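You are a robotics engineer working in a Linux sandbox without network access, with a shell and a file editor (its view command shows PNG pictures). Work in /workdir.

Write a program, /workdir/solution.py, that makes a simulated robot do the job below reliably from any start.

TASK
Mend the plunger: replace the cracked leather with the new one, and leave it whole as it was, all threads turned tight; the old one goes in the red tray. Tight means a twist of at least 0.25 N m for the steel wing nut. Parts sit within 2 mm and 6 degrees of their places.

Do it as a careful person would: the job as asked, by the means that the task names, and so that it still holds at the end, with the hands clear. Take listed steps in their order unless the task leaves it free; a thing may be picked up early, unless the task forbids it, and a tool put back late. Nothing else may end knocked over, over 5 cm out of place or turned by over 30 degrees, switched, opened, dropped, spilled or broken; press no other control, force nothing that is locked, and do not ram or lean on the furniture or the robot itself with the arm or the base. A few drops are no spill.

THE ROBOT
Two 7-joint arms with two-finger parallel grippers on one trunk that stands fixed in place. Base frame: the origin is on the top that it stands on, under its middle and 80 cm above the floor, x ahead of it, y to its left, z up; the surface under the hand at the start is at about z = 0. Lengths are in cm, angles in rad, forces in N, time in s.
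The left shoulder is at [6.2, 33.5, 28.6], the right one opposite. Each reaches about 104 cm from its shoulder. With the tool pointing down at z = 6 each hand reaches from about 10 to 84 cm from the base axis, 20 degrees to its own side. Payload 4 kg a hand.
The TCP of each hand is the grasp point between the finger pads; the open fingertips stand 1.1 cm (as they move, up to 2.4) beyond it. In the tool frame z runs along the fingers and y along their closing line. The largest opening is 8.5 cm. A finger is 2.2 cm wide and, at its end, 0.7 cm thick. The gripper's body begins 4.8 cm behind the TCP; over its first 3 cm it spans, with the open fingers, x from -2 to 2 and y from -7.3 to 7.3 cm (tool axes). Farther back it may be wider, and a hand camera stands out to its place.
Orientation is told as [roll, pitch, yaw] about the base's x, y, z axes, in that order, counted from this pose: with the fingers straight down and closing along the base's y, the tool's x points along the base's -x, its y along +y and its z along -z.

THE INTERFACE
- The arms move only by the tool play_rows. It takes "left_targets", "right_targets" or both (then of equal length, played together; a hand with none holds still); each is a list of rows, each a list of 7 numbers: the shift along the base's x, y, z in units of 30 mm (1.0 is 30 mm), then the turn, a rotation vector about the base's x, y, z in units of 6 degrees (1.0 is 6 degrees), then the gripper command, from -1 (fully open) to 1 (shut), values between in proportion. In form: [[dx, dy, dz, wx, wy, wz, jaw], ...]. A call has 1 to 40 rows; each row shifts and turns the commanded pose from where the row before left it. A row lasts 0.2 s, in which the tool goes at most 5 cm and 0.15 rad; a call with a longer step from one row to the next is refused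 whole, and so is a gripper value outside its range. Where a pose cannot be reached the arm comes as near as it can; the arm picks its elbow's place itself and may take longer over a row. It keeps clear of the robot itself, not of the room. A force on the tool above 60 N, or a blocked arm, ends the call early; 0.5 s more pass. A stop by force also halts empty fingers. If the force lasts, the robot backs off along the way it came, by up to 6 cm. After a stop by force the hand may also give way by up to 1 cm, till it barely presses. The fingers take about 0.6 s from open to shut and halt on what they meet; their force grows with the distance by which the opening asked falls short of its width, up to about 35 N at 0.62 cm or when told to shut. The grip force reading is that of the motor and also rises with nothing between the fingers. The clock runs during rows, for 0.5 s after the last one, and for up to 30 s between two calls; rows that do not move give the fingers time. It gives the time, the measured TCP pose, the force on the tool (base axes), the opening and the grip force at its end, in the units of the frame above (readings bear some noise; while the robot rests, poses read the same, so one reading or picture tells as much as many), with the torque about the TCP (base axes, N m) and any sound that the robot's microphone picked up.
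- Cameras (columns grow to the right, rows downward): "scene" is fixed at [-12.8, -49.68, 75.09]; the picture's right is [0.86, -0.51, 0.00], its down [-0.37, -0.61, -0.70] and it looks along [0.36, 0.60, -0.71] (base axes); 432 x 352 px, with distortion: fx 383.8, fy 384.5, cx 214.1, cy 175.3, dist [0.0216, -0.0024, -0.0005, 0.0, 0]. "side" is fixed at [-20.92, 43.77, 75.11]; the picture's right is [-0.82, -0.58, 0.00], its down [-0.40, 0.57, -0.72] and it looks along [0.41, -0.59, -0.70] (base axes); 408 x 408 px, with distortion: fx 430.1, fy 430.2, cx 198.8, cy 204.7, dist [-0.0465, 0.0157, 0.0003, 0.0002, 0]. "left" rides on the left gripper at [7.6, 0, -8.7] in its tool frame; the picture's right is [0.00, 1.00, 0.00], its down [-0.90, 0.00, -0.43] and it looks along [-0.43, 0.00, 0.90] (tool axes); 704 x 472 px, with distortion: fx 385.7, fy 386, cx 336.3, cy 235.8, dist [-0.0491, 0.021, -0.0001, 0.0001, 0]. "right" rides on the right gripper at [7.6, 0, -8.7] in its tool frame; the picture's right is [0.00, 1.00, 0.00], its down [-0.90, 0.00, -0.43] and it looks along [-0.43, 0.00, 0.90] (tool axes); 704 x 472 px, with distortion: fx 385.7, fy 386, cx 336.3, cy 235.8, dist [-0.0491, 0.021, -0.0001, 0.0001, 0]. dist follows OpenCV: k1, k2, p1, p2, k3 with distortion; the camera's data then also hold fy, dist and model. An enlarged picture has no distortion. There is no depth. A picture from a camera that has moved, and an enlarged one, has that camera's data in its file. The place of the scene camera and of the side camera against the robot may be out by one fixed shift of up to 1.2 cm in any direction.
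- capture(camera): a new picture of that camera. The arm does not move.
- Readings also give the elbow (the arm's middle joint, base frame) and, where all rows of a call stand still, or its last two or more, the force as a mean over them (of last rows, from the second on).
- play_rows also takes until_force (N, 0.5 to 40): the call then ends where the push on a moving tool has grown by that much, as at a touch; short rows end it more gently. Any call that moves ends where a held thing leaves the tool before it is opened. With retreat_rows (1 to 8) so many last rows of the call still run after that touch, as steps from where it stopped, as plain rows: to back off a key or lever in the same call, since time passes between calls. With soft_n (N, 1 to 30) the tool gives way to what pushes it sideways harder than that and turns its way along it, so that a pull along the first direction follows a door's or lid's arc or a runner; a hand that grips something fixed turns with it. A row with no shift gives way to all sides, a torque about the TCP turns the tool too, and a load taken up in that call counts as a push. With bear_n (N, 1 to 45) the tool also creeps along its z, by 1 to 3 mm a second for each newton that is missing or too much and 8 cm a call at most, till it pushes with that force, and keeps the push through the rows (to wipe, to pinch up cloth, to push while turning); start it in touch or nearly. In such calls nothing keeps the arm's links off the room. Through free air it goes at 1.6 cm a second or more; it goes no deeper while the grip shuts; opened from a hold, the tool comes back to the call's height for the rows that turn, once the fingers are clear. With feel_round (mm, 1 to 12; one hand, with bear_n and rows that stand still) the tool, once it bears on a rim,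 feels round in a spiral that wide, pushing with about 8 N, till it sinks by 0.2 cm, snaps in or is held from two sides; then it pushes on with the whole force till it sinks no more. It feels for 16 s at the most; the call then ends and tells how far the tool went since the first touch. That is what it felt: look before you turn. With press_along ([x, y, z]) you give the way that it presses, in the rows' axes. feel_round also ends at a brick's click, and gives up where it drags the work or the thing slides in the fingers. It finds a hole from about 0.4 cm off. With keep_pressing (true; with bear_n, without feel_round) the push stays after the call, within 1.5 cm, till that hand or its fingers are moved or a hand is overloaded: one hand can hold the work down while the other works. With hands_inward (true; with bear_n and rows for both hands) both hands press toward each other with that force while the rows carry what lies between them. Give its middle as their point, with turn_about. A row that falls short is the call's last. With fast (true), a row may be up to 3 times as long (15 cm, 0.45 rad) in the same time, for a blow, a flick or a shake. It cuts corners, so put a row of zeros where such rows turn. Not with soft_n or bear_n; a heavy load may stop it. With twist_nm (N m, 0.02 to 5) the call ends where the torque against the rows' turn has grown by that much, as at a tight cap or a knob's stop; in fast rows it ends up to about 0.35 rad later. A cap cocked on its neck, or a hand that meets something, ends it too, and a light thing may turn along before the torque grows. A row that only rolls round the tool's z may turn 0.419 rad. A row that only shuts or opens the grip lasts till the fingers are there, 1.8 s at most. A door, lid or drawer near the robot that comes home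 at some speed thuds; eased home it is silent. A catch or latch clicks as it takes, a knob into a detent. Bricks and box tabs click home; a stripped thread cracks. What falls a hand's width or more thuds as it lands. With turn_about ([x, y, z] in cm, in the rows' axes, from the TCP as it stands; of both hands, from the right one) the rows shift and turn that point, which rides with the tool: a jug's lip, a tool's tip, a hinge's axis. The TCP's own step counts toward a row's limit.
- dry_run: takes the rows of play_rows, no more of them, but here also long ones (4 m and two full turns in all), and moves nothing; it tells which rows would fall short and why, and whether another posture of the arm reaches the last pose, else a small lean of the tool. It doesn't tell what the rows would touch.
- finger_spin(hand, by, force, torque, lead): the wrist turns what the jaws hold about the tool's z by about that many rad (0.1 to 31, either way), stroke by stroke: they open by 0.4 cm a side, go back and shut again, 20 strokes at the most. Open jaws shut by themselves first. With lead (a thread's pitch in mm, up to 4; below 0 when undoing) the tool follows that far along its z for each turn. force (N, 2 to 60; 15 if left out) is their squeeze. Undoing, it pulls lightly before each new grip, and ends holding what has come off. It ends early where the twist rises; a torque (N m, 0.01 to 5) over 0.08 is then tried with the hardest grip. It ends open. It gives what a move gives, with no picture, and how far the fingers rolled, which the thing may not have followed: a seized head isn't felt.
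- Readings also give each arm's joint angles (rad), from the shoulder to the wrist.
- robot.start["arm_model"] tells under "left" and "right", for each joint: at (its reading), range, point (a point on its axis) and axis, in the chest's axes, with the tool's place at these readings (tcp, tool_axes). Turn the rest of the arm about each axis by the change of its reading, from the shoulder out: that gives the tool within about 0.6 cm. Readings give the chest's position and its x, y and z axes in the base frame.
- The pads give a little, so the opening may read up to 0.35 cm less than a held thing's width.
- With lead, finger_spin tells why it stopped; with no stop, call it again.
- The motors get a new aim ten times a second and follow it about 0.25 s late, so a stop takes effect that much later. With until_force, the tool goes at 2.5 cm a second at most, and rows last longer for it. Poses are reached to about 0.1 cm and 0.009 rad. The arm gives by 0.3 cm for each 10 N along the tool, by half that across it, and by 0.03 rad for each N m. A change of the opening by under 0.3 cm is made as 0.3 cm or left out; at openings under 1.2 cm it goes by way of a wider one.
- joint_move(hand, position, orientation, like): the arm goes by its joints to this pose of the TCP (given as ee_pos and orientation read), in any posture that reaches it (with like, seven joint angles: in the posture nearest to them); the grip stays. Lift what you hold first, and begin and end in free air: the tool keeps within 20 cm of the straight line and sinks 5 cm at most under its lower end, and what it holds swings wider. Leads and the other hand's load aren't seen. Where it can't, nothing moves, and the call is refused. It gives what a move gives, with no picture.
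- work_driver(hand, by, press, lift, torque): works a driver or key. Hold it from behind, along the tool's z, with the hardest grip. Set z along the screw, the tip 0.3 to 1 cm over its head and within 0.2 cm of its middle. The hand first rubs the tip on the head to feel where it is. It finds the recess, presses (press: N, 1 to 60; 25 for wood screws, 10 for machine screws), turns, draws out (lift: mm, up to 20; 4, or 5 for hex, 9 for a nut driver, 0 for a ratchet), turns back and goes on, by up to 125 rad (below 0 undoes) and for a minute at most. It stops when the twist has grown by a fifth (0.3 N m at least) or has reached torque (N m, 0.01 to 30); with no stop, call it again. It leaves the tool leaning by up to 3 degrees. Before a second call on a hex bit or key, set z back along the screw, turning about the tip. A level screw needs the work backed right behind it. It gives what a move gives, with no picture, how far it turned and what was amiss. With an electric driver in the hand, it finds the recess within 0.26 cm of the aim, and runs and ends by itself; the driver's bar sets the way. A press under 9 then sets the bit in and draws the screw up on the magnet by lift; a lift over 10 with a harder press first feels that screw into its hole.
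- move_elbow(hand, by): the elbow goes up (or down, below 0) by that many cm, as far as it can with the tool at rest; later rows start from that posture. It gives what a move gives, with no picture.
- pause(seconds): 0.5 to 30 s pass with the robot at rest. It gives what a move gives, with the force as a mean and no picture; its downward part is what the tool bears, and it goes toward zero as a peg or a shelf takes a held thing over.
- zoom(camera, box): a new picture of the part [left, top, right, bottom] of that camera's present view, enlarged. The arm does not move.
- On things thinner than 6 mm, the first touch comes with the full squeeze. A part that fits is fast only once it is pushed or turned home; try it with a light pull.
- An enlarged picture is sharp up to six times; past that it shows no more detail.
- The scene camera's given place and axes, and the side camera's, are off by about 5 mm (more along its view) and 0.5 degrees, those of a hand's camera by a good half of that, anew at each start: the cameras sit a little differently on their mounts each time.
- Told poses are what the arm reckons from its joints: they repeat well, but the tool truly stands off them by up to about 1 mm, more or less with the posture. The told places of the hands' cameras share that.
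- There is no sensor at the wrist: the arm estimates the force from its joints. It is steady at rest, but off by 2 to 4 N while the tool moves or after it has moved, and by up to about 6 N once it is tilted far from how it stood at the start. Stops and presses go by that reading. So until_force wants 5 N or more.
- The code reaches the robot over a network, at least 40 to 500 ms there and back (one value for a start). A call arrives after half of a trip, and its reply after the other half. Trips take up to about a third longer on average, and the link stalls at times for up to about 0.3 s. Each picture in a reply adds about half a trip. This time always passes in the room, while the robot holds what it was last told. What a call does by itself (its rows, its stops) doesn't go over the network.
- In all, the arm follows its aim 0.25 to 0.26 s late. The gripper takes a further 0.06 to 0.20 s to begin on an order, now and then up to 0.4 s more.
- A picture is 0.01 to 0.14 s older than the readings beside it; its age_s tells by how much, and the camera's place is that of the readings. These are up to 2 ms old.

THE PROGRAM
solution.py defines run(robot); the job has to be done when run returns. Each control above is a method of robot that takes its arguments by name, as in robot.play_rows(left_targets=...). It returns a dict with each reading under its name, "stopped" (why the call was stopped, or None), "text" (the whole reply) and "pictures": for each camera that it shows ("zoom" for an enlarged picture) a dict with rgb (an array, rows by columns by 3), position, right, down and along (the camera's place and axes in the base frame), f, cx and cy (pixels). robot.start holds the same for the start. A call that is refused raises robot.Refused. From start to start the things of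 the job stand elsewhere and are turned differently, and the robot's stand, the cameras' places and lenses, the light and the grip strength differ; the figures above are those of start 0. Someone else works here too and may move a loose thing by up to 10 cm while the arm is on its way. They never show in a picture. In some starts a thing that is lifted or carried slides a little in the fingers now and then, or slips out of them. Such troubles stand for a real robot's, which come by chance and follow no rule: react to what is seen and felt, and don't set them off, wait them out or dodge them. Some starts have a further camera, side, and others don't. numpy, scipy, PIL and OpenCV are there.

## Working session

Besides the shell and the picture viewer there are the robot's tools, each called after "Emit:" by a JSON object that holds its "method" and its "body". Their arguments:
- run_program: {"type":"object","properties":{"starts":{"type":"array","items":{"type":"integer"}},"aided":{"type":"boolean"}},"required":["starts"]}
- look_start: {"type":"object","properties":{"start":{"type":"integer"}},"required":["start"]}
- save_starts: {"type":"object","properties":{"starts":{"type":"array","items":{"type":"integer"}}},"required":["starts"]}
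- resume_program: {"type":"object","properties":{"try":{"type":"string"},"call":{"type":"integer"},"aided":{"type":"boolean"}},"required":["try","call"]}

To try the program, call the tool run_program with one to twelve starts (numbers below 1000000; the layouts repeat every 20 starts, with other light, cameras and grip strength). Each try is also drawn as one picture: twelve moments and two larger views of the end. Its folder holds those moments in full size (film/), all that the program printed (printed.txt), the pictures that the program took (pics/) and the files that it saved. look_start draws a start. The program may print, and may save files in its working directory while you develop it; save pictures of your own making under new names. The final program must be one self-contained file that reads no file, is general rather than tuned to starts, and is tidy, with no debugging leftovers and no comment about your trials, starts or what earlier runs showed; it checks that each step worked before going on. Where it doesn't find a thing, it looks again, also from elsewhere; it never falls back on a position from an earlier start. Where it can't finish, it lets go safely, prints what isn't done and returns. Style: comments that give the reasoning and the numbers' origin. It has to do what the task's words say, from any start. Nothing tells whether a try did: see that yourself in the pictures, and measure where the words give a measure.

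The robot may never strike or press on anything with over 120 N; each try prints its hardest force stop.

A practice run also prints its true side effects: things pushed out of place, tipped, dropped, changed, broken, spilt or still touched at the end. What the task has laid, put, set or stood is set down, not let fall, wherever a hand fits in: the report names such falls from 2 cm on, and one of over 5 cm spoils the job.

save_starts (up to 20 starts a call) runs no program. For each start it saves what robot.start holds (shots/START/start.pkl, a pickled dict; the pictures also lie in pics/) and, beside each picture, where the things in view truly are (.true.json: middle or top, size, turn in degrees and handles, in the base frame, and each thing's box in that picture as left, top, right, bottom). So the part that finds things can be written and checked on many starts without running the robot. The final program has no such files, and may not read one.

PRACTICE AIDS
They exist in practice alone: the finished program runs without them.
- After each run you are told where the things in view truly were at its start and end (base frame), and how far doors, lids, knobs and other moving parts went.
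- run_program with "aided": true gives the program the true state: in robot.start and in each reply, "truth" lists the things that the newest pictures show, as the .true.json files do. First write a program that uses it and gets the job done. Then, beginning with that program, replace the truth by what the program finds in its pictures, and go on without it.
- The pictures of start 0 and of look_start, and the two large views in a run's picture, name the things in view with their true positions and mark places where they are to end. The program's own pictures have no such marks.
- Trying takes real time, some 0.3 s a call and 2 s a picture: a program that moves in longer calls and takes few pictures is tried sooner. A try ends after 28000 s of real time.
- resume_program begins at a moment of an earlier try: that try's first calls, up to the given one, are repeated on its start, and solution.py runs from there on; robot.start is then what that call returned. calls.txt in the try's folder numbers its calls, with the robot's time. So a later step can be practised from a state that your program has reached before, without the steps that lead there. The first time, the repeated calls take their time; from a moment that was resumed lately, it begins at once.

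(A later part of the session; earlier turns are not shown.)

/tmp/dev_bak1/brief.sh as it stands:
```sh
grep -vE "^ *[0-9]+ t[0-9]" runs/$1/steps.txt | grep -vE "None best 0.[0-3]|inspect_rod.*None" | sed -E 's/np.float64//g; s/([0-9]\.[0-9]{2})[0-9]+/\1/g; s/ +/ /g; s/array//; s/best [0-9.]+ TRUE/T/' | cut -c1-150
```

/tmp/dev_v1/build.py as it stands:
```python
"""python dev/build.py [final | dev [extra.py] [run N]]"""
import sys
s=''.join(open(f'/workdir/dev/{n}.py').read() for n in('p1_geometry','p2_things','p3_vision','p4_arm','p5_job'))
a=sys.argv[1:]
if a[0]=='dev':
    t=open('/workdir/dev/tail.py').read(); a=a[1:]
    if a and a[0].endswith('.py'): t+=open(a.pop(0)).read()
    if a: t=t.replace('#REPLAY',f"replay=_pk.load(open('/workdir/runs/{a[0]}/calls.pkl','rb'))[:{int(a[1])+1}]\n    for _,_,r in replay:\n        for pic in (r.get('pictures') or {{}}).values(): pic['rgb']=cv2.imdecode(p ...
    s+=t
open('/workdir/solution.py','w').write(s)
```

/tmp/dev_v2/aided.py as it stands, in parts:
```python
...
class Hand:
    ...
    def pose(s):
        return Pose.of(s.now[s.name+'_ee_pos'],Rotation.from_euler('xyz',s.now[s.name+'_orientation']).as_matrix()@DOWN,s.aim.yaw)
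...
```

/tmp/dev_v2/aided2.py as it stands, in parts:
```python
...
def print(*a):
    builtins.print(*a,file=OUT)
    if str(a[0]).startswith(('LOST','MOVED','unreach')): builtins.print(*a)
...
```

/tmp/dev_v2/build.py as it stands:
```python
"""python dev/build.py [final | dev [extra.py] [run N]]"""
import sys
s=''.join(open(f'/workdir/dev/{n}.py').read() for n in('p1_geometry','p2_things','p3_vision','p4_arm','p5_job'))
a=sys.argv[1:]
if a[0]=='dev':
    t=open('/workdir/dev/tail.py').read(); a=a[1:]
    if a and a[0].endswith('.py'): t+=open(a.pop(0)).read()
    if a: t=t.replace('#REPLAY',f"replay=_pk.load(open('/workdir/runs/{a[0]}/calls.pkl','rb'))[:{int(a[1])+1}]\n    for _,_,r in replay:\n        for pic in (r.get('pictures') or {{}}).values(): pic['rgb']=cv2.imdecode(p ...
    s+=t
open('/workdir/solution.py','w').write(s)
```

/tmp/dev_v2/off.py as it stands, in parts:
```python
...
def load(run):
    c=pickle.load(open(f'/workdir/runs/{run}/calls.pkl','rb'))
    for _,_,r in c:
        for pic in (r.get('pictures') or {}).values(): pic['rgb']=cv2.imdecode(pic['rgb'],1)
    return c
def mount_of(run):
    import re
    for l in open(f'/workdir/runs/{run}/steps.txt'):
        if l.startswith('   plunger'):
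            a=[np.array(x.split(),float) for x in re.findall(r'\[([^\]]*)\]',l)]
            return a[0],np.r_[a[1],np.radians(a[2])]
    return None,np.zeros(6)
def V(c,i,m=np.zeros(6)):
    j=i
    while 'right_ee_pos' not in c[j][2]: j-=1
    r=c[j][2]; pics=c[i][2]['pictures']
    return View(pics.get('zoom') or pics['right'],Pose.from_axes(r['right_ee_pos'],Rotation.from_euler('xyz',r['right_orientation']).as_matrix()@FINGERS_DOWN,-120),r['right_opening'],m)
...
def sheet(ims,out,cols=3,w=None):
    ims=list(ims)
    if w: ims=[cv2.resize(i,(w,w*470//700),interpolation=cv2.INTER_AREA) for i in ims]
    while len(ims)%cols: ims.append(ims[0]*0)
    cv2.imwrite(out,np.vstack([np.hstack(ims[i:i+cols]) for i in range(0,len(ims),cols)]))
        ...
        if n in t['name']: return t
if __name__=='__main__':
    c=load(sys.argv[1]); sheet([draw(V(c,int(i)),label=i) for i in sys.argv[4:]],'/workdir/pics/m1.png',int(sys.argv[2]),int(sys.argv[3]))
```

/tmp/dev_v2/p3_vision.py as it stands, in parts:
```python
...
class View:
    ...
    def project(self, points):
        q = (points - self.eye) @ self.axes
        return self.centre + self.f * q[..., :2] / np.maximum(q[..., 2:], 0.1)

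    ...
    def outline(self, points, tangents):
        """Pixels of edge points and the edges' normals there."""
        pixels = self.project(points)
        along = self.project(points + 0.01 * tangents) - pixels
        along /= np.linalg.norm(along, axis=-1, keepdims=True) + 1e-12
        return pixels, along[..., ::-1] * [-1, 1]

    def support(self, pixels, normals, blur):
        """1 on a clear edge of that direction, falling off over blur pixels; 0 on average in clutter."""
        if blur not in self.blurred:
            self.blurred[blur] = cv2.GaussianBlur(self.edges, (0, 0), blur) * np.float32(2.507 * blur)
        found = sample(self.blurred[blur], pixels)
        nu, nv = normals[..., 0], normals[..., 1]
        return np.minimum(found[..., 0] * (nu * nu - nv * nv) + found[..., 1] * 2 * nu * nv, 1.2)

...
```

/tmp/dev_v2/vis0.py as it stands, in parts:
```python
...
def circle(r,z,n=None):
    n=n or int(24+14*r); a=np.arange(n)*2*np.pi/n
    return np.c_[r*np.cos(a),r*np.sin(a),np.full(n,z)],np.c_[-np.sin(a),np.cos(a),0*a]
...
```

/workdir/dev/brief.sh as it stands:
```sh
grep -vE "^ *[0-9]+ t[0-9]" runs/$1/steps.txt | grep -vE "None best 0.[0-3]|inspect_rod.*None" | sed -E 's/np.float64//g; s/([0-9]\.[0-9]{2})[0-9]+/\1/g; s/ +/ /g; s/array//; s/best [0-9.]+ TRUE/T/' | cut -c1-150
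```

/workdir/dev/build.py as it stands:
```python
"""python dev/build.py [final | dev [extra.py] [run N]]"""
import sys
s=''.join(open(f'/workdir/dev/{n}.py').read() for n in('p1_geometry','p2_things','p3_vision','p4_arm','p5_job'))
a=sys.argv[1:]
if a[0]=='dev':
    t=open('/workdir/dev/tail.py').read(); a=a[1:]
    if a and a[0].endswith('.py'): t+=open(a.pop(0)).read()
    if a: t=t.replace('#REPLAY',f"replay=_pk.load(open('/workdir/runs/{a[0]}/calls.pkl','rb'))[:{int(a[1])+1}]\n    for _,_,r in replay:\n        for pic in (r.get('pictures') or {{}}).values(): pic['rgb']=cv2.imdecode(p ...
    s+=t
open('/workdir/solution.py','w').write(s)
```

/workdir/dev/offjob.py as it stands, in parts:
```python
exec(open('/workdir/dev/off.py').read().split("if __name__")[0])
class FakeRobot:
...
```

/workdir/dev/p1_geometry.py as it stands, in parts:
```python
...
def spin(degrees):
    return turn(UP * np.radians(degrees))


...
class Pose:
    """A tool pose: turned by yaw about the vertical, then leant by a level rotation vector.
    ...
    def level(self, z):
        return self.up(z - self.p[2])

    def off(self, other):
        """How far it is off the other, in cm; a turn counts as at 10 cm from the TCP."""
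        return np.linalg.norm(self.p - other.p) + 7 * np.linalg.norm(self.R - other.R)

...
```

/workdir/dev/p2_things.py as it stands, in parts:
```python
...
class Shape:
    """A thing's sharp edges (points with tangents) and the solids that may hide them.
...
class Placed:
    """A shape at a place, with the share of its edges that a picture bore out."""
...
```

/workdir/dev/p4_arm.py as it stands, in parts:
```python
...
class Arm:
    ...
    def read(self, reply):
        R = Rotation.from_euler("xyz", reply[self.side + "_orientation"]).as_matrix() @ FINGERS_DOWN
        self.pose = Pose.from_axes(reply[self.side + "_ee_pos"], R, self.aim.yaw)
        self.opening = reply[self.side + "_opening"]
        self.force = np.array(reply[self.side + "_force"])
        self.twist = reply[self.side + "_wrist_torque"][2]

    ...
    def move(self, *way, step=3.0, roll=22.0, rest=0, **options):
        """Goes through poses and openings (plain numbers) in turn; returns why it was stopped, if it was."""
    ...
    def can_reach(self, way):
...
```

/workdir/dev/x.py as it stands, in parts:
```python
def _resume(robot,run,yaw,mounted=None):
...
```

```bash
cd /workdir; cat > dev/brief2.sh <<'E'
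sh dev/brief.sh $1 | grep -vE "fallen.*None|inspect wing|inspect spr|inspect new|inspect cr| dry |in hand" | sed -E 's/fallen\? //; s/\[[^]]*\] mid/mid/; s/wing nut/nut/; s/ chose of//; s/T \[[^]]*\] yaw [-0-9.]+ tilt/T/' | cut -c1-110
E
sh dev/brief2.sh $(ls runs | tail -1)
```

```text
 plunger [14. -7.01 0. ] [0.29 0.07 0.13] [ 0.03 0.07 -0.46] (-180, 0)
3 nut mid[18.73 -7.18 1.02] tilt 89.0 yaw 120 score 0.73 T 90
 10 yaw -30 lean [10. 17.] []
12 nut mid[ 18.87 -12.16 1. ] tilt 89.7 yaw 126 score 0.82 T 90
 2 yaw 9 lean [14. 22.] [1.2]
 1202 yaw -120 lean [65. -1.] [([23., 24., 0.]), (-120.0), (34.53)]
30 nut mid[22.96 22.95 1.18] tilt 1.0 yaw 2 score 0.64 T 0
 64 yaw 2 lean [1. 0.] [2.0]
=== dropped nut at [13.96 0.04 12.4 ]
47 nut mid[14.62 -0.43 1.01] tilt 89.4 yaw 173 score 0.66 T 90
 24 yaw 60 lean [-35. 20.] []
56 nut mid[16.23 -7.01 2.21] tilt 91.5 yaw 101 score 0.52 T 90
67 nut mid[19.36 -0.72 1. ] tilt 90.0 yaw -161 score 0.70 T 90
 18 yaw -102 lean [13. 15.] [1.2]
 1195 yaw -45 lean [-15. -55.] [([ 8. , 19.5, 0. ]), (-45.0), (15.0)]
82 nut mid[ 7.65 19.5 1.22] tilt 0.5 yaw 69 score 0.73 T 0
 62 yaw 54 lean [-0. -0.] [2.0]
## === recovered nut in 47 calls
=== dropped nut at [13.45 -1.72 12.4 ]
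111 nut mid[6.32 0.91 1.09] tilt 85.5 yaw 119 score 0.56 T 90
121 nut mid[6.56 0.67 1.99] tilt 82.5 yaw 119 score 0.63 T 90
## Trouble: the hand finds no clear way there
## Trouble: the hand finds no clear way there
## Trouble: the hand finds no clear way there
## Trouble: the hand finds no clear way there
## Trouble: the hand finds no clear way there
## Trouble: the hand finds no clear way there
## Trouble: the hand finds no clear way there
## Trouble: the hand finds no clear way there
## Trouble: the hand finds no clear way there
## Trouble: the hand finds no clear way there
## Traceback (most recent call last):
 File "solution.py", line 1590, in run
 try: _run(p)
 ~~~~^^^
 File "solution.py", line 1660, in _run
 _drops(job,['nut']*9,4,5,9)
 ~~~~~~^^^^^^^^^^^^^^^^^^^^^
 File "solution.py", line 1643, in _drops
 t0=len(_CALLS); _until_held(job,part); print('=== recovered',name,'in',len(_CALLS)-t0,'calls')
 ~~~~~~~~~~~^^^^^^^^^^
 File "solution.py", line 1635, in _until_held
 raise GiveUp('test')
<run_path>.GiveUp: test
```

```bash
cd /workdir; python - <<'E'
exec(open('dev/off.py').read().split("if __name__")[0])
c=load('034_start53'); ax,m=mount_of('034_start53')
ids=[i for i,(n,k,r) in enumerate(c[:125]) if n=='zoom' and k['box'][2]-k['box'][0]>690 and i>84]
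F=Placed(Shape(circles=[(5,0),(5,9),(5,4.5),(1.7,15),(1.7,25)]),[0,0,0])
ims=[]
for i in ids[:4]+[]:
    v=V(c,i,m); im=v.rgb[:,:,::-1].copy()
    for u in v.project(F.points): cv2.circle(im,(int(u[0]),int(u[1])),1,(255,0,255),-1)
    cv2.putText(im,f'{i} {v.eye.round(0)}',(4,20),0,.6,(255,255,0),2)
    ims.append(cv2.copyMakeBorder(im,0,60,0,60,0)[:470,:700])
sheet(ims,'pics/m1.png',2); print(ids)
E
```

```text
[97, 108, 119]
```

View /workdir/pics/m1.png

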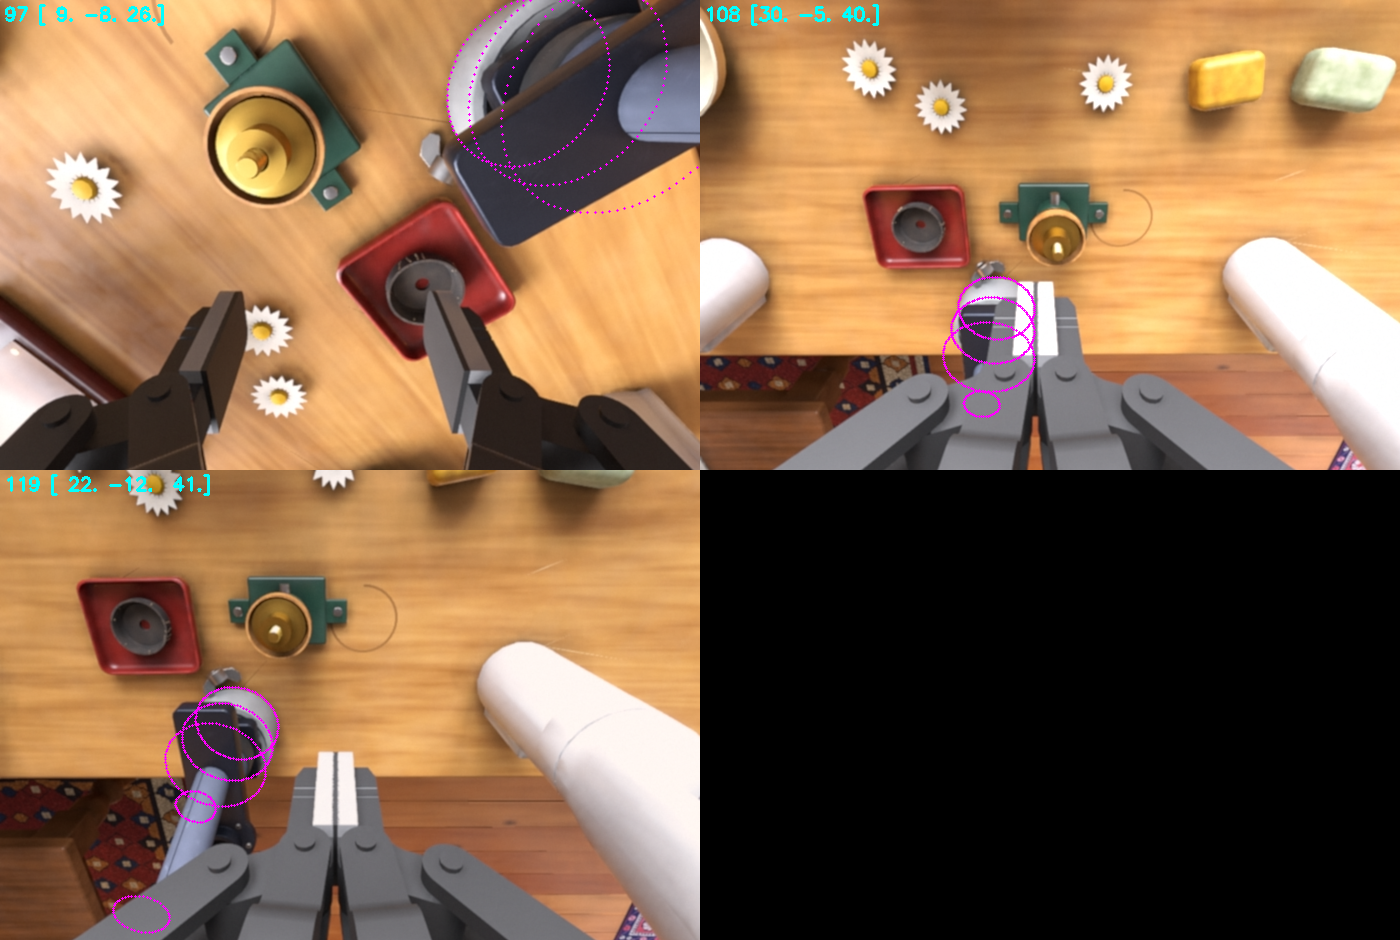

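```bash
cd /workdir; python - <<'E'
exec(open('dev/off.py').read().split("if __name__")[0])
c=load('034_start53'); ax,m=mount_of('034_start53')
a,b=V(c,97,m),V(c,119,m)
def ray(v,u): d=v.axes@np.r_[(np.array(u)-v.centre)/v.f,1]; return d/np.linalg.norm(d)
def tri(*vu):
    A=sum(np.eye(3)-np.outer(ray(v,u),ray(v,u)) for v,u in vu); B=sum((np.eye(3)-np.outer(ray(v,u),ray(v,u)))@v.eye for v,u in vu); p=np.linalg.solve(A,B); return p,[v.project(p).round(0) for v,u in vu]
print(tri((a,(452,153)),(b,(233,237)))); print(tri((a,(506,247)),(b,(174,238))))
for z in np.arange(1,7,.5):
    P=Placed(Shape(circles=[(5,z)]),[0,0,0]); out=[]
    for r in (4.6,4.8,5.0):
        P=Placed(Shape(circles=[(r,z)]),[0,0,0]); s=0
        for v in (a,b):
            px,n=v.outline(P.points,P.tangents); s+=v.support(px,n,1.5).clip(0).mean()
        out.append(s)
    print(z,np.array(out))
s=c[0][2]['pictures']['scene']; q=(np.array([0,0,6])-s['position'])@np.array([s['right'],s['down'],s['along']]).T; u=(q[:2]/q[2]*s['f']+[s['cx'],s['cy']]).astype(int)
im=s['rgb'][u[1]-45:u[1]+45,u[0]-55:u[0]+65,::-1]; cv2.imwrite('pics/m1.png',cv2.resize(im,None,fx=5,fy=5,interpolation=cv2.INTER_CUBIC))
E
```

```text
(array([ 6.97, -2.49,  9.56]), [array([450., 151.]), array([232., 237.])])
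(array([ 7.06,  2.63, 10.1 ]), [array([504., 246.]), array([173., 239.])])
1.0 [0.13 0.14 0.22]
1.5 [0.12 0.14 0.19]
2.0 [0.16 0.16 0.16]
2.5 [0.21 0.16 0.16]
3.0 [0.28 0.27 0.19]
3.5 [0.34 0.33 0.24]
4.0 [0.24 0.29 0.43]
4.5 [0.24 0.33 0.42]
5.0 [0.38 0.32 0.41]
5.5 [0.47 0.36 0.35]
6.0 [0.29 0.44 0.36]
6.5 [0.24 0.29 0.31]Traceback (most recent call last):
  File "<stdin>", line 16, in <module>
KeyError: 'scene'
```

View /workdir/pics/m1.png

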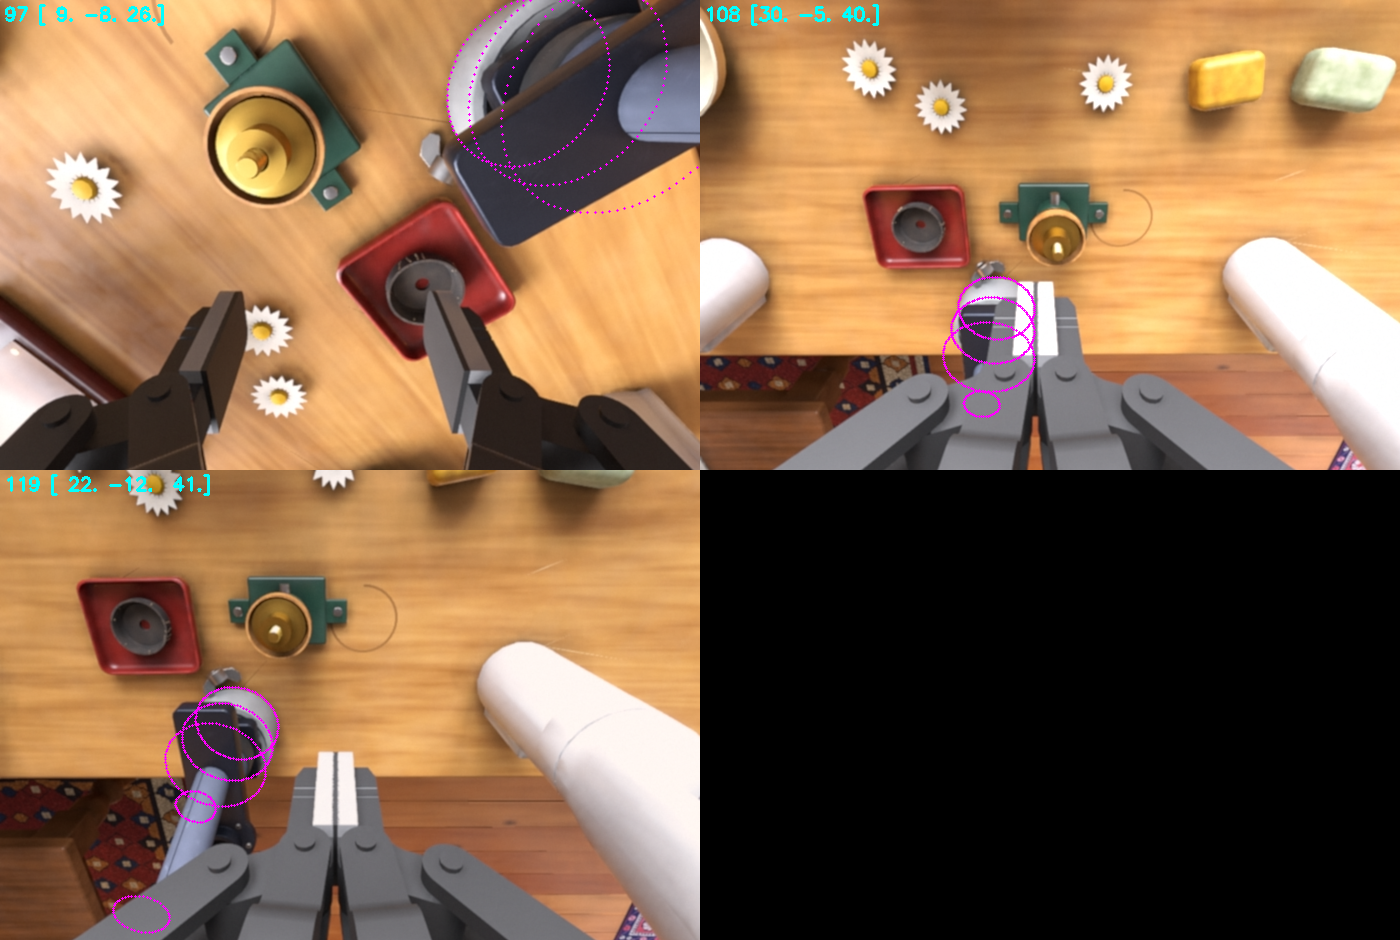

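```bash
cd /workdir; python - <<'E'
exec(open('dev/off.py').read().split("if __name__")[0])
c=load('031_start42'); ax,m=mount_of('031_start42')
ids=[i for i,(n,k,r) in enumerate(c[:420]) if n=='zoom' and k['box'][2]-k['box'][0]>690]
S=Placed(Shape(lines=[[(-5,-2.5,10),(7,-2.5,10),(7,2.5,10),(-5,2.5,10)]],circles=[(5,4.3)]),[0,0,0])
ims=[]
for i in (402,ids[0],ids[-2],ids[-5]):
    v=V(c,i,m); im=v.rgb[:,:,::-1].copy()
    for u in v.project(S.points): cv2.circle(im,(int(u[0]),int(u[1])),1,(255,0,255),-1)
    cv2.putText(im,f'{i} {v.eye.round(0)}',(4,20),0,.6,(255,255,0),2)
    ims.append(cv2.copyMakeBorder(im,0,60,0,60,0)[:470,:700])
sheet(ims,'pics/m1.png',2,600)
E
```

```text
(no output)
```

View /workdir/pics/m1.png

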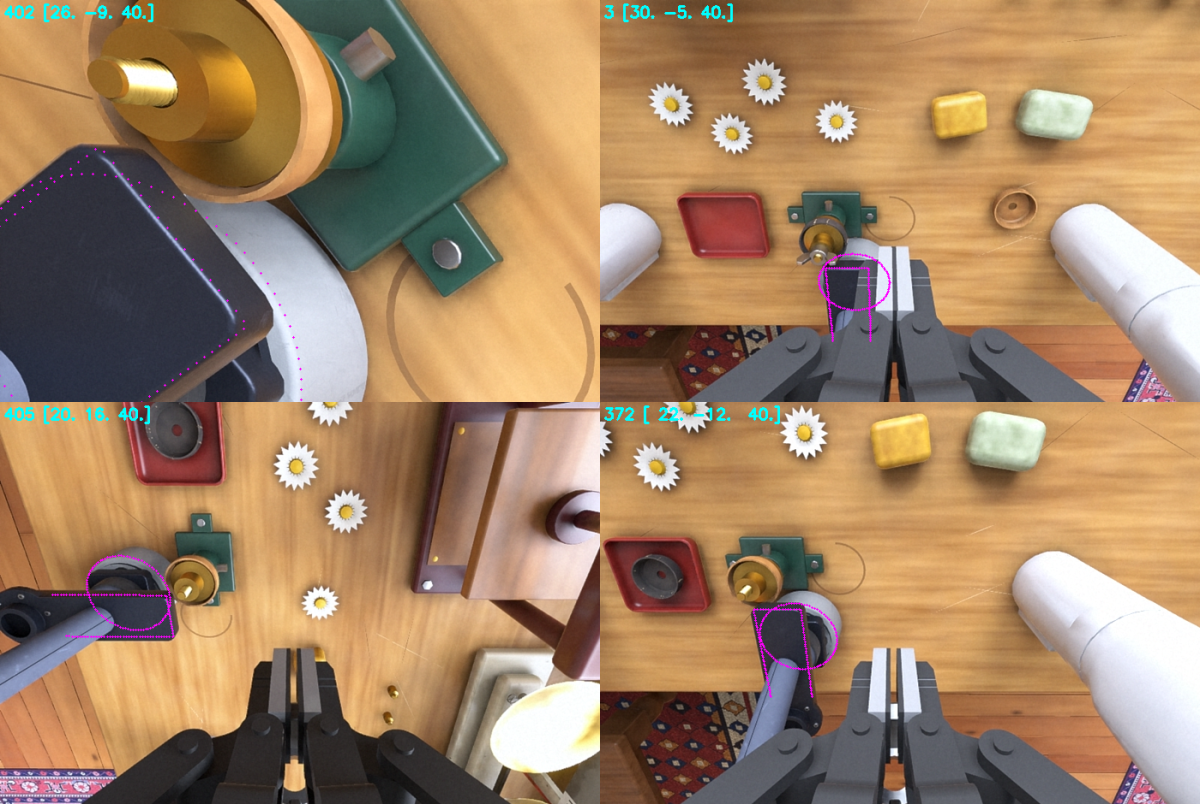

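```bash
cd /workdir; grep -E "^ ?(80|109) t" runs/030_start62/steps.txt | cut -c1-200; (cat dev/x_resume.py; cat <<'E'
def _run(robot):
    job=_resume(robot,'031_start53',-180,['new','spreader']); arm=job.arm
    arm.move(0.0,Pose([14,-2,25],-180))
    for ang in (-90,-45,0,45,90):
        out=[]
        for r in (4,5,6,7,8):
            top=Pose(spin(ang)@[r,0,25],-180+ang/2); ok=[z for z in (14,10,7,5,3) if arm.can_reach([top,top.level(z)])]
            out.append((r,min(ok) if ok else None))
        print(ang,out)
    p=Pose([6.3,0,18],-180)
    print(arm.move(p.level(25),p)); print(arm.move(p.level(9),step=.4,until_force=6),arm.pose.p,arm.force); arm.move(p)
E
) > dev/x.py; python dev/build.py dev dev/x.py
```

```text
 80 t195.5 lift<take n7 p[9.07, 2.93, 14.83] o[  -0.   -0. -120.] F[2.3, -0.1, -2.2] Tz-0.06 w5.18 g14.7   
109 t241.2 mount<persist n17 p[9.59, 3.49, 8.55] o[  -0.  -30. -135.] F[1.9, 0.0, -0.1] Tz0.12 w5.26 g18.2 {'until_force': 6} stopped in row 17 (right hand): the force on the tool changed by as mu 
```

Emit:
{"method": "resume_program", "body": {"try": "runs/031_start53", "call": 288}}

```text
start 53: the program ran to its end; ended at 675 s after 129 calls; force stops 0; side effects: none; picture: runs/035_start53/film.png
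truly, at the start (base frame, cm): new leather middle [14.8, -21.0, 0.9], turned -168.0 degrees; brass spreader middle [14.0, -7.0, 8.1], turned -90.0 degrees; steel wing nut middle [14.0, -7.0, 10.8], turned -90.0 degrees; cracked leather middle [14.0, -7.0, 7.1], turned -90.0 degrees; scrap tray top [12.5, 8.0, 0.4], turned -90.0 degrees; flower press crank middle [43.0, 1.0, 28.4], turned to 0.0 degrees (shut 0.0, open 1800.0); flower press platen middle [49.0, 1.0, 11.5], slid to 0.0 (shut 0.0, open 8.6); 200 gram weight middle [41.0, -50.0, 2.2], turned -90.0 degrees; 100 gram weight middle [41.0, -44.5, 1.8], turned -90.0 degrees; 50 gram weight middle [41.0, -39.0, 1.4], turned -90.0 degrees; 20 gram weight middle [41.0, -33.5, 1.0], turned -90.0 degrees; 20 gram weight middle [41.0, -28.0, 1.0], turned -90.0 degrees; olive soap cake middle [28.0, -34.0, 2.0], turned -98.0 degrees; daisy head middle [31.5, -0.5, 0.7], turned -10.0 degrees; daisy head middle [27.0, -8.5, 0.7], turned 30.0 degrees
truly, at the end (base frame, cm): new leather middle [14.0, -7.0, 7.1], turned 111.0 degrees; brass spreader middle [14.0, -6.9, 8.1], turned 179.0 degrees; steel wing nut middle [18.7, -7.2, 0.9], turned -61.0 degrees; cracked leather middle [12.6, 8.1, 1.3], turned -36.0 degrees; scrap tray top [12.4, 7.9, 0.4], turned -90.0 degrees; red tray middle [12.4, 7.9, 0.9], turned -90.0 degrees; daisy head middle [25.5, 4.5, 0.7], turned -50.0 degrees; nutcracker lever middle [53.8, 49.0, 20.8], turned to 0.0 degrees (shut 0.0, open 93.0); daisy head middle [27.7, -11.8, 0.7], turned 21.0 degrees; daisy head middle [29.0, 11.0, 0.7], turned -90.0 degrees; beeswax block middle [28.0, -23.0, 1.9], turned -80.0 degrees; flower press crank middle [43.0, 1.0, 28.4], turned to 0.0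 degrees (shut 0.0, open 1800.0); kernel dish middle [31.0, 30.0, 2.1], turned -90.0 degrees; walnut middle [46.0, 32.0, 1.4], turned 70.0 degrees; flower press platen middle [49.0, 1.0, 11.5], slid to 0.0 (shut 0.0, open 8.6); olive soap cake middle [28.0, -34.0, 2.0], turned -98.0 degrees
truly, parts that move: flower press crank turns from 0 (shut) to 1800 (open) degrees: 0 at the start, 0 to 0 on the way, 0 at the end; flower press platen slides from 0 (shut) to 86 (open) mm: 0 at the start, 0 to 0 on the way, 0 at the end; nutcracker lever turns from 0 (shut) to 93 (open) degrees: 0 at the start, 0 to 0 on the way, 0 at the end
-90 [(4, None), (5, None), (6, None), (7, 3), (8, 3)]
-45 [(4, None), (5, 14), (6, 10), (7, 5), (8, 3)]
0 [(4, None), (5, 14), (6, 10), (7, 3), (8, 3)]
45 [(4, None), (5, 14), (6, 10), (7, 5), (8, 3)]
90 [(4, None), (5, None), (6, None), (7, 3), (8, 3)]
None
None [ 6.3  -0.03  8.96] [0.2 0.5 0.7]
```

```bash
cd /workdir && wc -l dev/p*.py && cat dev/p1_geometry.py dev/p2_things.py
```

```text
  123 dev/p1_geometry.py
  177 dev/p2_things.py
  206 dev/p3_vision.py
  176 dev/p4_arm.py
  850 dev/p5_job.py
 1532 total
"""Mend the plunger: wing nut off, spreader off, cracked leather into the red tray,
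new leather on, spreader on, wing nut on and tight.

The right hand does the work and its camera does all the looking.  Every part is round, so
each is found by laying a model of its circles over the edges in a picture.  Lengths are in
cm, in the base frame; yaw, pitch and tilt are in degrees.  The parts' sizes were measured
in close pictures; where the things stand is found anew by looking.
"""
from collections import namedtuple
from itertools import islice, product

import cv2
import numpy as np
from scipy.spatial.transform import Rotation

UP = np.array([0., 0., 1.])
FINGERS_DOWN = np.diag([-1., 1., -1.])      # the tool's axes at orientation [0, 0, 0]


class Trouble(Exception):
    """A step did not go as planned; it may be tried again after a new look."""


class GiveUp(Exception):
    """The job cannot be finished."""


# ---------------------------------------------------------------- geometry

def turn(rotvec):
    return Rotation.from_rotvec(rotvec).as_matrix()


def spin(degrees):
    return turn(UP * np.radians(degrees))


def swing(a, b):
    """The shortest rotation vector that takes unit vector a to b."""
    normal = np.cross(a, b)
    sine = np.linalg.norm(normal)
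    return normal * np.arctan2(sine, a @ b) / sine if sine > 1e-9 else np.zeros(3)


def angle_between(a, b):
    return np.degrees(np.arccos(np.clip(a @ b, -1, 1)))


def bearing(vector):
    return np.degrees(np.arctan2(vector[1], vector[0]))


def apart(a, b):
    """Distance as seen from above."""
    return np.linalg.norm((np.asarray(a) - b)[..., :2], axis=-1)


def grid(xs, ys, zs):
    return np.stack(np.meshgrid(xs, ys, zs, indexing="ij"), -1).reshape(-1, 3)


def around(reach, step):
    """Offsets from -reach to reach, with 0 among them."""
    count = int(round(reach / step))
    return np.arange(-count, count + 1) * step


def fingertip(opening):
    """How far the fingertips stand beyond the TCP.  They ride on 5.7 cm links, which gives
    the stated 1.1 cm when open and 2.4 cm when shut."""
    return np.sqrt(5.715 ** 2 - (opening / 2 - 0.56) ** 2) - 3.28


class Pose:
    """A tool pose: turned by yaw about the vertical, then leant by a level rotation vector.
    Yaw is not wrapped, so it also tells which way round the wrist has to go."""

    def __init__(self, p, yaw, lean=(0, 0, 0)):
        self.p, self.yaw, self.lean = np.array(p, float), float(yaw), np.array(lean, float)
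        self.R = turn(self.lean) @ spin(yaw) @ FINGERS_DOWN

    @staticmethod
    def from_axes(p, R, near_yaw):
        lean = swing(-UP, R[:, 2])
        yaw = bearing((turn(-lean) @ R @ FINGERS_DOWN)[:, 0])
        return Pose(p, near_yaw + (yaw - near_yaw + 180) % 360 - 180, lean)

    @staticmethod
    def leaning(p, yaw, roll, pitch):
        """With the jaws' closing line rolled off the level, and pitched about that line."""
        R = Rotation.from_euler("ZXY", [yaw, roll, pitch], degrees=True).as_matrix() @ FINGERS_DOWN
        return Pose.from_axes(p, R, yaw)

    def at(self, p):
        return Pose(p, self.yaw, self.lean)

    def up(self, rise):
        return self.at(self.p + UP * rise)

    def level(self, z):
        return self.up(z - self.p[2])

    def off(self, other):
        """How far it is off the other, in cm; a turn counts as at 10 cm from the TCP."""
        return np.linalg.norm(self.p - other.p) + 7 * np.linalg.norm(self.R - other.R)

    def tips(self, opening):
        """The outer corners of the 2.2 x 0.7 cm fingertips."""
        half = opening / 2 + 0.5
        return self.p + grid([-1.1, 1.1], [-half, half], [fingertip(opening)]) @ self.R.T

    def toward(self, other, share):
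        return Pose(self.p + share * (other.p - self.p), self.yaw + share * (other.yaw - self.yaw),
                    self.lean + share * (other.lean - self.lean))

    def steps_to(self, other, step=3.0, roll=22.0):
        """Poses a row apart.  A row may turn 0.15 rad (8 degrees are used), or 0.419 rad
        where it only rolls round the tool's z."""
        way = np.linalg.norm(other.p - self.p)
        swept = abs(other.yaw - self.yaw) + np.degrees(np.linalg.norm(other.lean - self.lean))
        rolls = way < 0.2 and max(np.linalg.norm(self.lean), np.linalg.norm(other.lean)) < 0.002
        count = int(np.ceil(max(way / step, swept / (roll if rolls else min(roll, 8)), 0.5) - 1e-6))
        return [self.toward(other, (i + 1) / count) for i in range(count)]


# ---------------------------------------------------------------- the things

class Shape:
    """A thing's sharp edges (points with tangents) and the solids that may hide them.
    Its origin is the middle of its underside and z is its axis.

    circles: (radius, z); lines: lists of corners; rings: (inner radius, outer radius,
    bottom, top); wing: the convex outline (radius, z) of two wings along x."""

    WING_FACE = 0.185                       # half a wing's thickness

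    def __init__(self, circles=(), lines=(), rings=(), wing=None):
        self.rings, self.wing = rings, None if wing is None else np.array(wing)
        self.round = wing is None and not lines
        lines, points, tangents = list(lines), [], []
        if wing is not None:
            lines += [[(side * r, face * self.WING_FACE, z) for r, z in wing]
                      for side in (1, -1) for face in (1, -1)]
        for radius, z in circles:
            a = np.linspace(0, 2 * np.pi, int(24 + 14 * radius), endpoint=False)
            points.append(np.c_[radius * np.cos(a), radius * np.sin(a), np.full_like(a, z)])
            tangents.append(np.c_[-np.sin(a), np.cos(a), np.zeros_like(a)])
        for corners in map(np.array, lines):
            for a, b in zip(corners, corners[1:]):
                length = np.linalg.norm(b - a)
                count = int(np.ceil(length / 0.3))
                points.append(a + np.outer((np.arange(count) + 0.5) / count, b - a))
                tangents.append(np.tile((b - a) / length, (count, 1)))
        self.points, self.tangents = np.vstack(points), np.vstack(tangents)
        self.middle = UP * (self.points[:, 2].min() + self.points[:, 2].max()) / 2
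        self.size = np.linalg.norm(self.points - self.middle, axis=1).max()
        block = self.middle + grid(*[around(self.size, self.size / 11)] * 3)
        self.body = block[self.inside(block)]       # points all through it, at which its colour is read

    def inside(self, q):
        """Solids count 0.3 mm smaller than they are, so that they don't hide their own edges."""
        radius, z = np.hypot(q[..., 0], q[..., 1]), q[..., 2]
        hit = np.zeros(z.shape, bool)
        for inner, outer, bottom, top in self.rings:
            hit |= ((radius > inner + 0.03) | (inner == 0)) & (radius < outer - 0.03) \
                & (z > bottom + 0.03) & (z < top - 0.03)
        if self.wing is not None:
            in_wing = np.abs(q[..., 1]) < self.WING_FACE - 0.03
            for (r0, z0), (r1, z1) in zip(self.wing, np.roll(self.wing, -1, axis=0)):
                in_wing &= (z1 - z0) * (np.abs(q[..., 0]) - r0) - (r1 - r0) * (z - z0) > 0.03
            hit |= in_wing
        return hit


class Placed:
    """A shape at a place, with the share of its edges that a picture bore out."""

    def __init__(self, shape, p, R=np.eye(3), score=0.0):
        self.shape, self.p, self.R, self.score = shape, np.array(p, float), R, score
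        self.axis = R[:, 2]
        self.tilt = angle_between(self.axis, UP)
        self.middle = self.p + R @ shape.middle
        self.points = self.p + shape.points @ R.T
        self.tangents = shape.tangents @ R.T
        self.bottom = self.points[:, 2].min()

    @staticmethod
    def about(shape, middle, R=np.eye(3), score=0.0):
        return Placed(shape, middle - R @ shape.middle, R, score)

    def pillars(self):
        """Standing cylinders (x, y, radius, top) that cover it."""
        if self.tilt < 5 and self.shape.round:
            return [(*self.p[:2], outer, self.p[2] + top) for _, outer, _, top in self.shape.rings]
        return [(x, y, 0.2, z) for x, y, z in self.points[::3]]

    def hides(self, eye, points):
        """Which of the points it hides from the eye; each line of sight is walked in 1 mm steps."""
        way = (eye - points) / np.linalg.norm(eye - points, axis=-1, keepdims=True)
        nearest = ((self.middle - points) * way).sum(-1)
        close = np.linalg.norm(points + nearest[..., None] * way - self.middle, axis=-1) < self.shape.size
        walk = nearest[close][:, None] + around(self.shape.size, 0.1)
        q = (points[close][:, None] + walk[..., None] * way[close][:, None] - self.p) @ self.R
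        hidden = np.zeros(close.shape, bool)
        hidden[close] = (self.shape.inside(q) & (walk > 0.03)).any(1)
        return hidden


LEATHER = Shape(circles=[(0.575, 0.4), (2.675, 1.7), (2.855, 1.7), (2.48, 0.6), (0.575, 0.0), (2.68, 0.15)],
                rings=[(0.575, 2.68, 0.15, 0.4), (2.48, 2.7, 0.3, 0.6), (2.66, 2.85, 0.6, 1.7)])
SPREADER = Shape(circles=[(0.55, 3.0), (1.3, 3.0), (1.3, 1.03), (2.39, 0.8), (0.65, 0.0), (2.15, 0.0)],
                 rings=[(0.55, 1.3, 0.1, 3.0), (0.55, 2.39, 0.3, 0.8), (0.65, 2.15, 0.0, 0.8)])
NUT = Shape(circles=[(0.53, 1.29), (0.955, 1.29), (0.53, 0.0), (1.0, 0.0)],
            rings=[(0.53, 1.0, 0.0, 1.2), (0.53, 0.955, 1.1, 1.29)],
            wing=[(0.82, 1.29), (1.52, 2.35), (2.05, 2.28), (2.29, 1.63), (1.89, 0.71), (1.01, 0.35)])

ROD_TOP = 11.2
LEATHER_SEAT, SPREADER_SEAT, NUT_SEAT = 6.2, 6.6, 9.6     # undersides, when assembled
NUT_START = 10.5                                          # where the loose nut rests on its thread
PITCH = 0.15                                              # of the right-hand thread
ROD_END = Shape(circles=[(0.4, 0.0), (0.5, -0.1)], rings=[(0, 0.5, -0.2, -0.1), (0, 0.4, -0.2, 0.0)])
ROD = Shape(circles=[(0.4, ROD_TOP), (2.5, LEATHER_SEAT)],
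            rings=[(0, 0.5, 6.0, ROD_TOP), (0, 2.5, 5.5, LEATHER_SEAT)])
# The assembled plunger from above: leather's rim, spreader's disc and hub, nut's top face.
PLUNGER = Shape(circles=[(2.855, 7.9), (2.675, 7.9), (2.39, 7.4), (1.3, 7.63), (1.3, 9.6),
                         (0.955, 10.89), (0.53, 10.89), (0.4, ROD_TOP)],
                rings=[(2.66, 2.85, 6.2, 7.9), (0, 2.39, 6.2, 7.4), (0, 1.3, 7.0, 9.6),
                       (0, 0.955, 9.0, 10.89), (0, 0.42, 9.0, ROD_TOP)])
# All that the plunger may cover in a picture, with some margin.
PLUNGER_BULK = Shape(circles=[(3.3, 0.0), (3.3, 12.3)], rings=[(0, 3.3, 0.0, 12.3)])
# The tray's rim is 11 x 10 cm with corners rounded by 1 cm.
TRAY_FLOOR, TRAY_RIM = 0.4, 1.8
TRAY = Shape(lines=[[(-4.5, s * 4.95, 1.65), (4.5, s * 4.95, 1.65)] for s in (1, -1)]
             + [[(s * 5.45, -4.0, 1.65), (s * 5.45, 4.0, 1.65)] for s in (1, -1)])

# A way to hold a part: its pinches (the point between the pads and the line along which they close,
# in the part's axes), its width there, how far the fingertips reach past that point, the height that
# they must stay above, and the openings to come in with and to ask for.  In a blind grip the camera
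# cannot make the part out: the opening alone tells that it is there, and it is set down by touch.
Grip = namedtuple("Grip", "pinches width depth shoulder opening squeeze blind", defaults=[False])


def across(height, bearings=range(0, 180, 15)):
    return [(UP * height, spin(a)[:, 0]) for a in bearings]


# The pads' friction on the nut carries only about 0.3 N m.  Held across its hub, the wings
# come up against the fingers' edges, which carry well over 1 N m.  Opened to 5.6 cm, the
# fingers clear the 4.6 cm wings all round.
NUT_HUB = Grip(across(0.8, [90, 75, 105]), 2.0, 0.5, None, 5.6, 0.0)
NUT_WING_TIPS = Grip(across(1.6, [0]), 4.6, 1.0, None, 6.2, 0.0)
# A nut on its side has one wing flat on the bench and one raised, whose inner and outer edges are nearly parallel.
NUT_WING = Grip([([side * 1.69, 0, 1.61], [side * 0.879, 0, -0.477]) for side in (1, -1)],
                1.2, 0.45, None, 2.6, 0.0, blind=True)
NUT_FACES = Grip([(UP * 0.85, UP)], 1.7, 0.6, None, 3.6, 0.0)
SPREADER_HUB = Grip(across(2.3), 2.6, 0.8, 1.05, 4.5, 0.0)
SPREADER_DISC = Grip(across(0.55), 4.8, 0.6, None, 6.4, 0.0)
# Asked for 4.8 cm, the jaws hold a leather with about 18 N and press it only slightly oval.
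LEATHER_WALL = Grip(across(1.15), 5.7, 0.7, None, 7.0, 4.8)
LEATHER_FOOT = LEATHER_WALL._replace(pinches=across(0.7))       # for one that lies on its rim


# Hues (see View.hue) counted from the wood's, and the least share of a part that shows them.
# Steel mirrors the wood in places; the new leather has much the wood's own hue.
Colour = namedtuple("Colour", "low high share")
STEEL = Colour((-0.42, 0.28), (-0.1, 0.7), 0.2)
GREY = Colour((-0.42, 0.25), (-0.05, 0.7), 0.5)
BRASS = Colour((-0.15, -1.5), (0.35, -0.18), 0.4)
TAN = Colour((-0.08, -0.25), (0.3, 0.2), 0.5)


class Part:
    """A loose part, and what is known of it.  rests: the turns, as (tilt about x, roll about its
    axis), in which it tends to lie after a fall.  steady: the tilt from which it still tips onto
    its foot, a little short of that at which its centre of mass passes over the last edge."""

    def __init__(self, name, shape, colour, seat, grips, rests, steady):
        self.name, self.shape, self.colour, self.seat, self.grips = name, shape, colour, seat, grips
        self.steady = steady
        self.rests = [turn(np.radians([tilt, 0, 0])) @ spin(roll) for tilt, roll in rests]
        self.place = None           # where it was last seen; None while held or lost
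        self.fell = False           # it came to that place by a fall, not by being set down
        self.misses = 0             # tries in a row to take it that came to nothing

    def turns(self, rest, reach=180, step=7.5):
        """The turns about the vertical that make it look different in that rest."""
        if abs(rest[2, 2]) > 0.99:
            reach = 0 if self.shape.round else min(reach, 90)
        return [spin(yaw) @ rest for yaw in around(reach, step)]

    def all_turns(self):
        """Turns about 15 degrees apart: 200 axes along a golden spiral, and rolls about each."""
        index = np.arange(200) + 0.5
        axes = [spin(137.5 * i) @ [np.sqrt(1 - z * z), 0, z] for i, z in zip(index, 1 - index / 100)]
        rolls = [0] if self.shape.round else range(0, 180, 15)
        return [turn(swing(UP, axis)) @ spin(roll) for axis in axes for roll in rolls]

    def matches(self, hue):
        """Which of the hues, counted from the wood's, are this part's."""
        return ((hue > self.colour.low) & (hue < self.colour.high)).all(-1)
```

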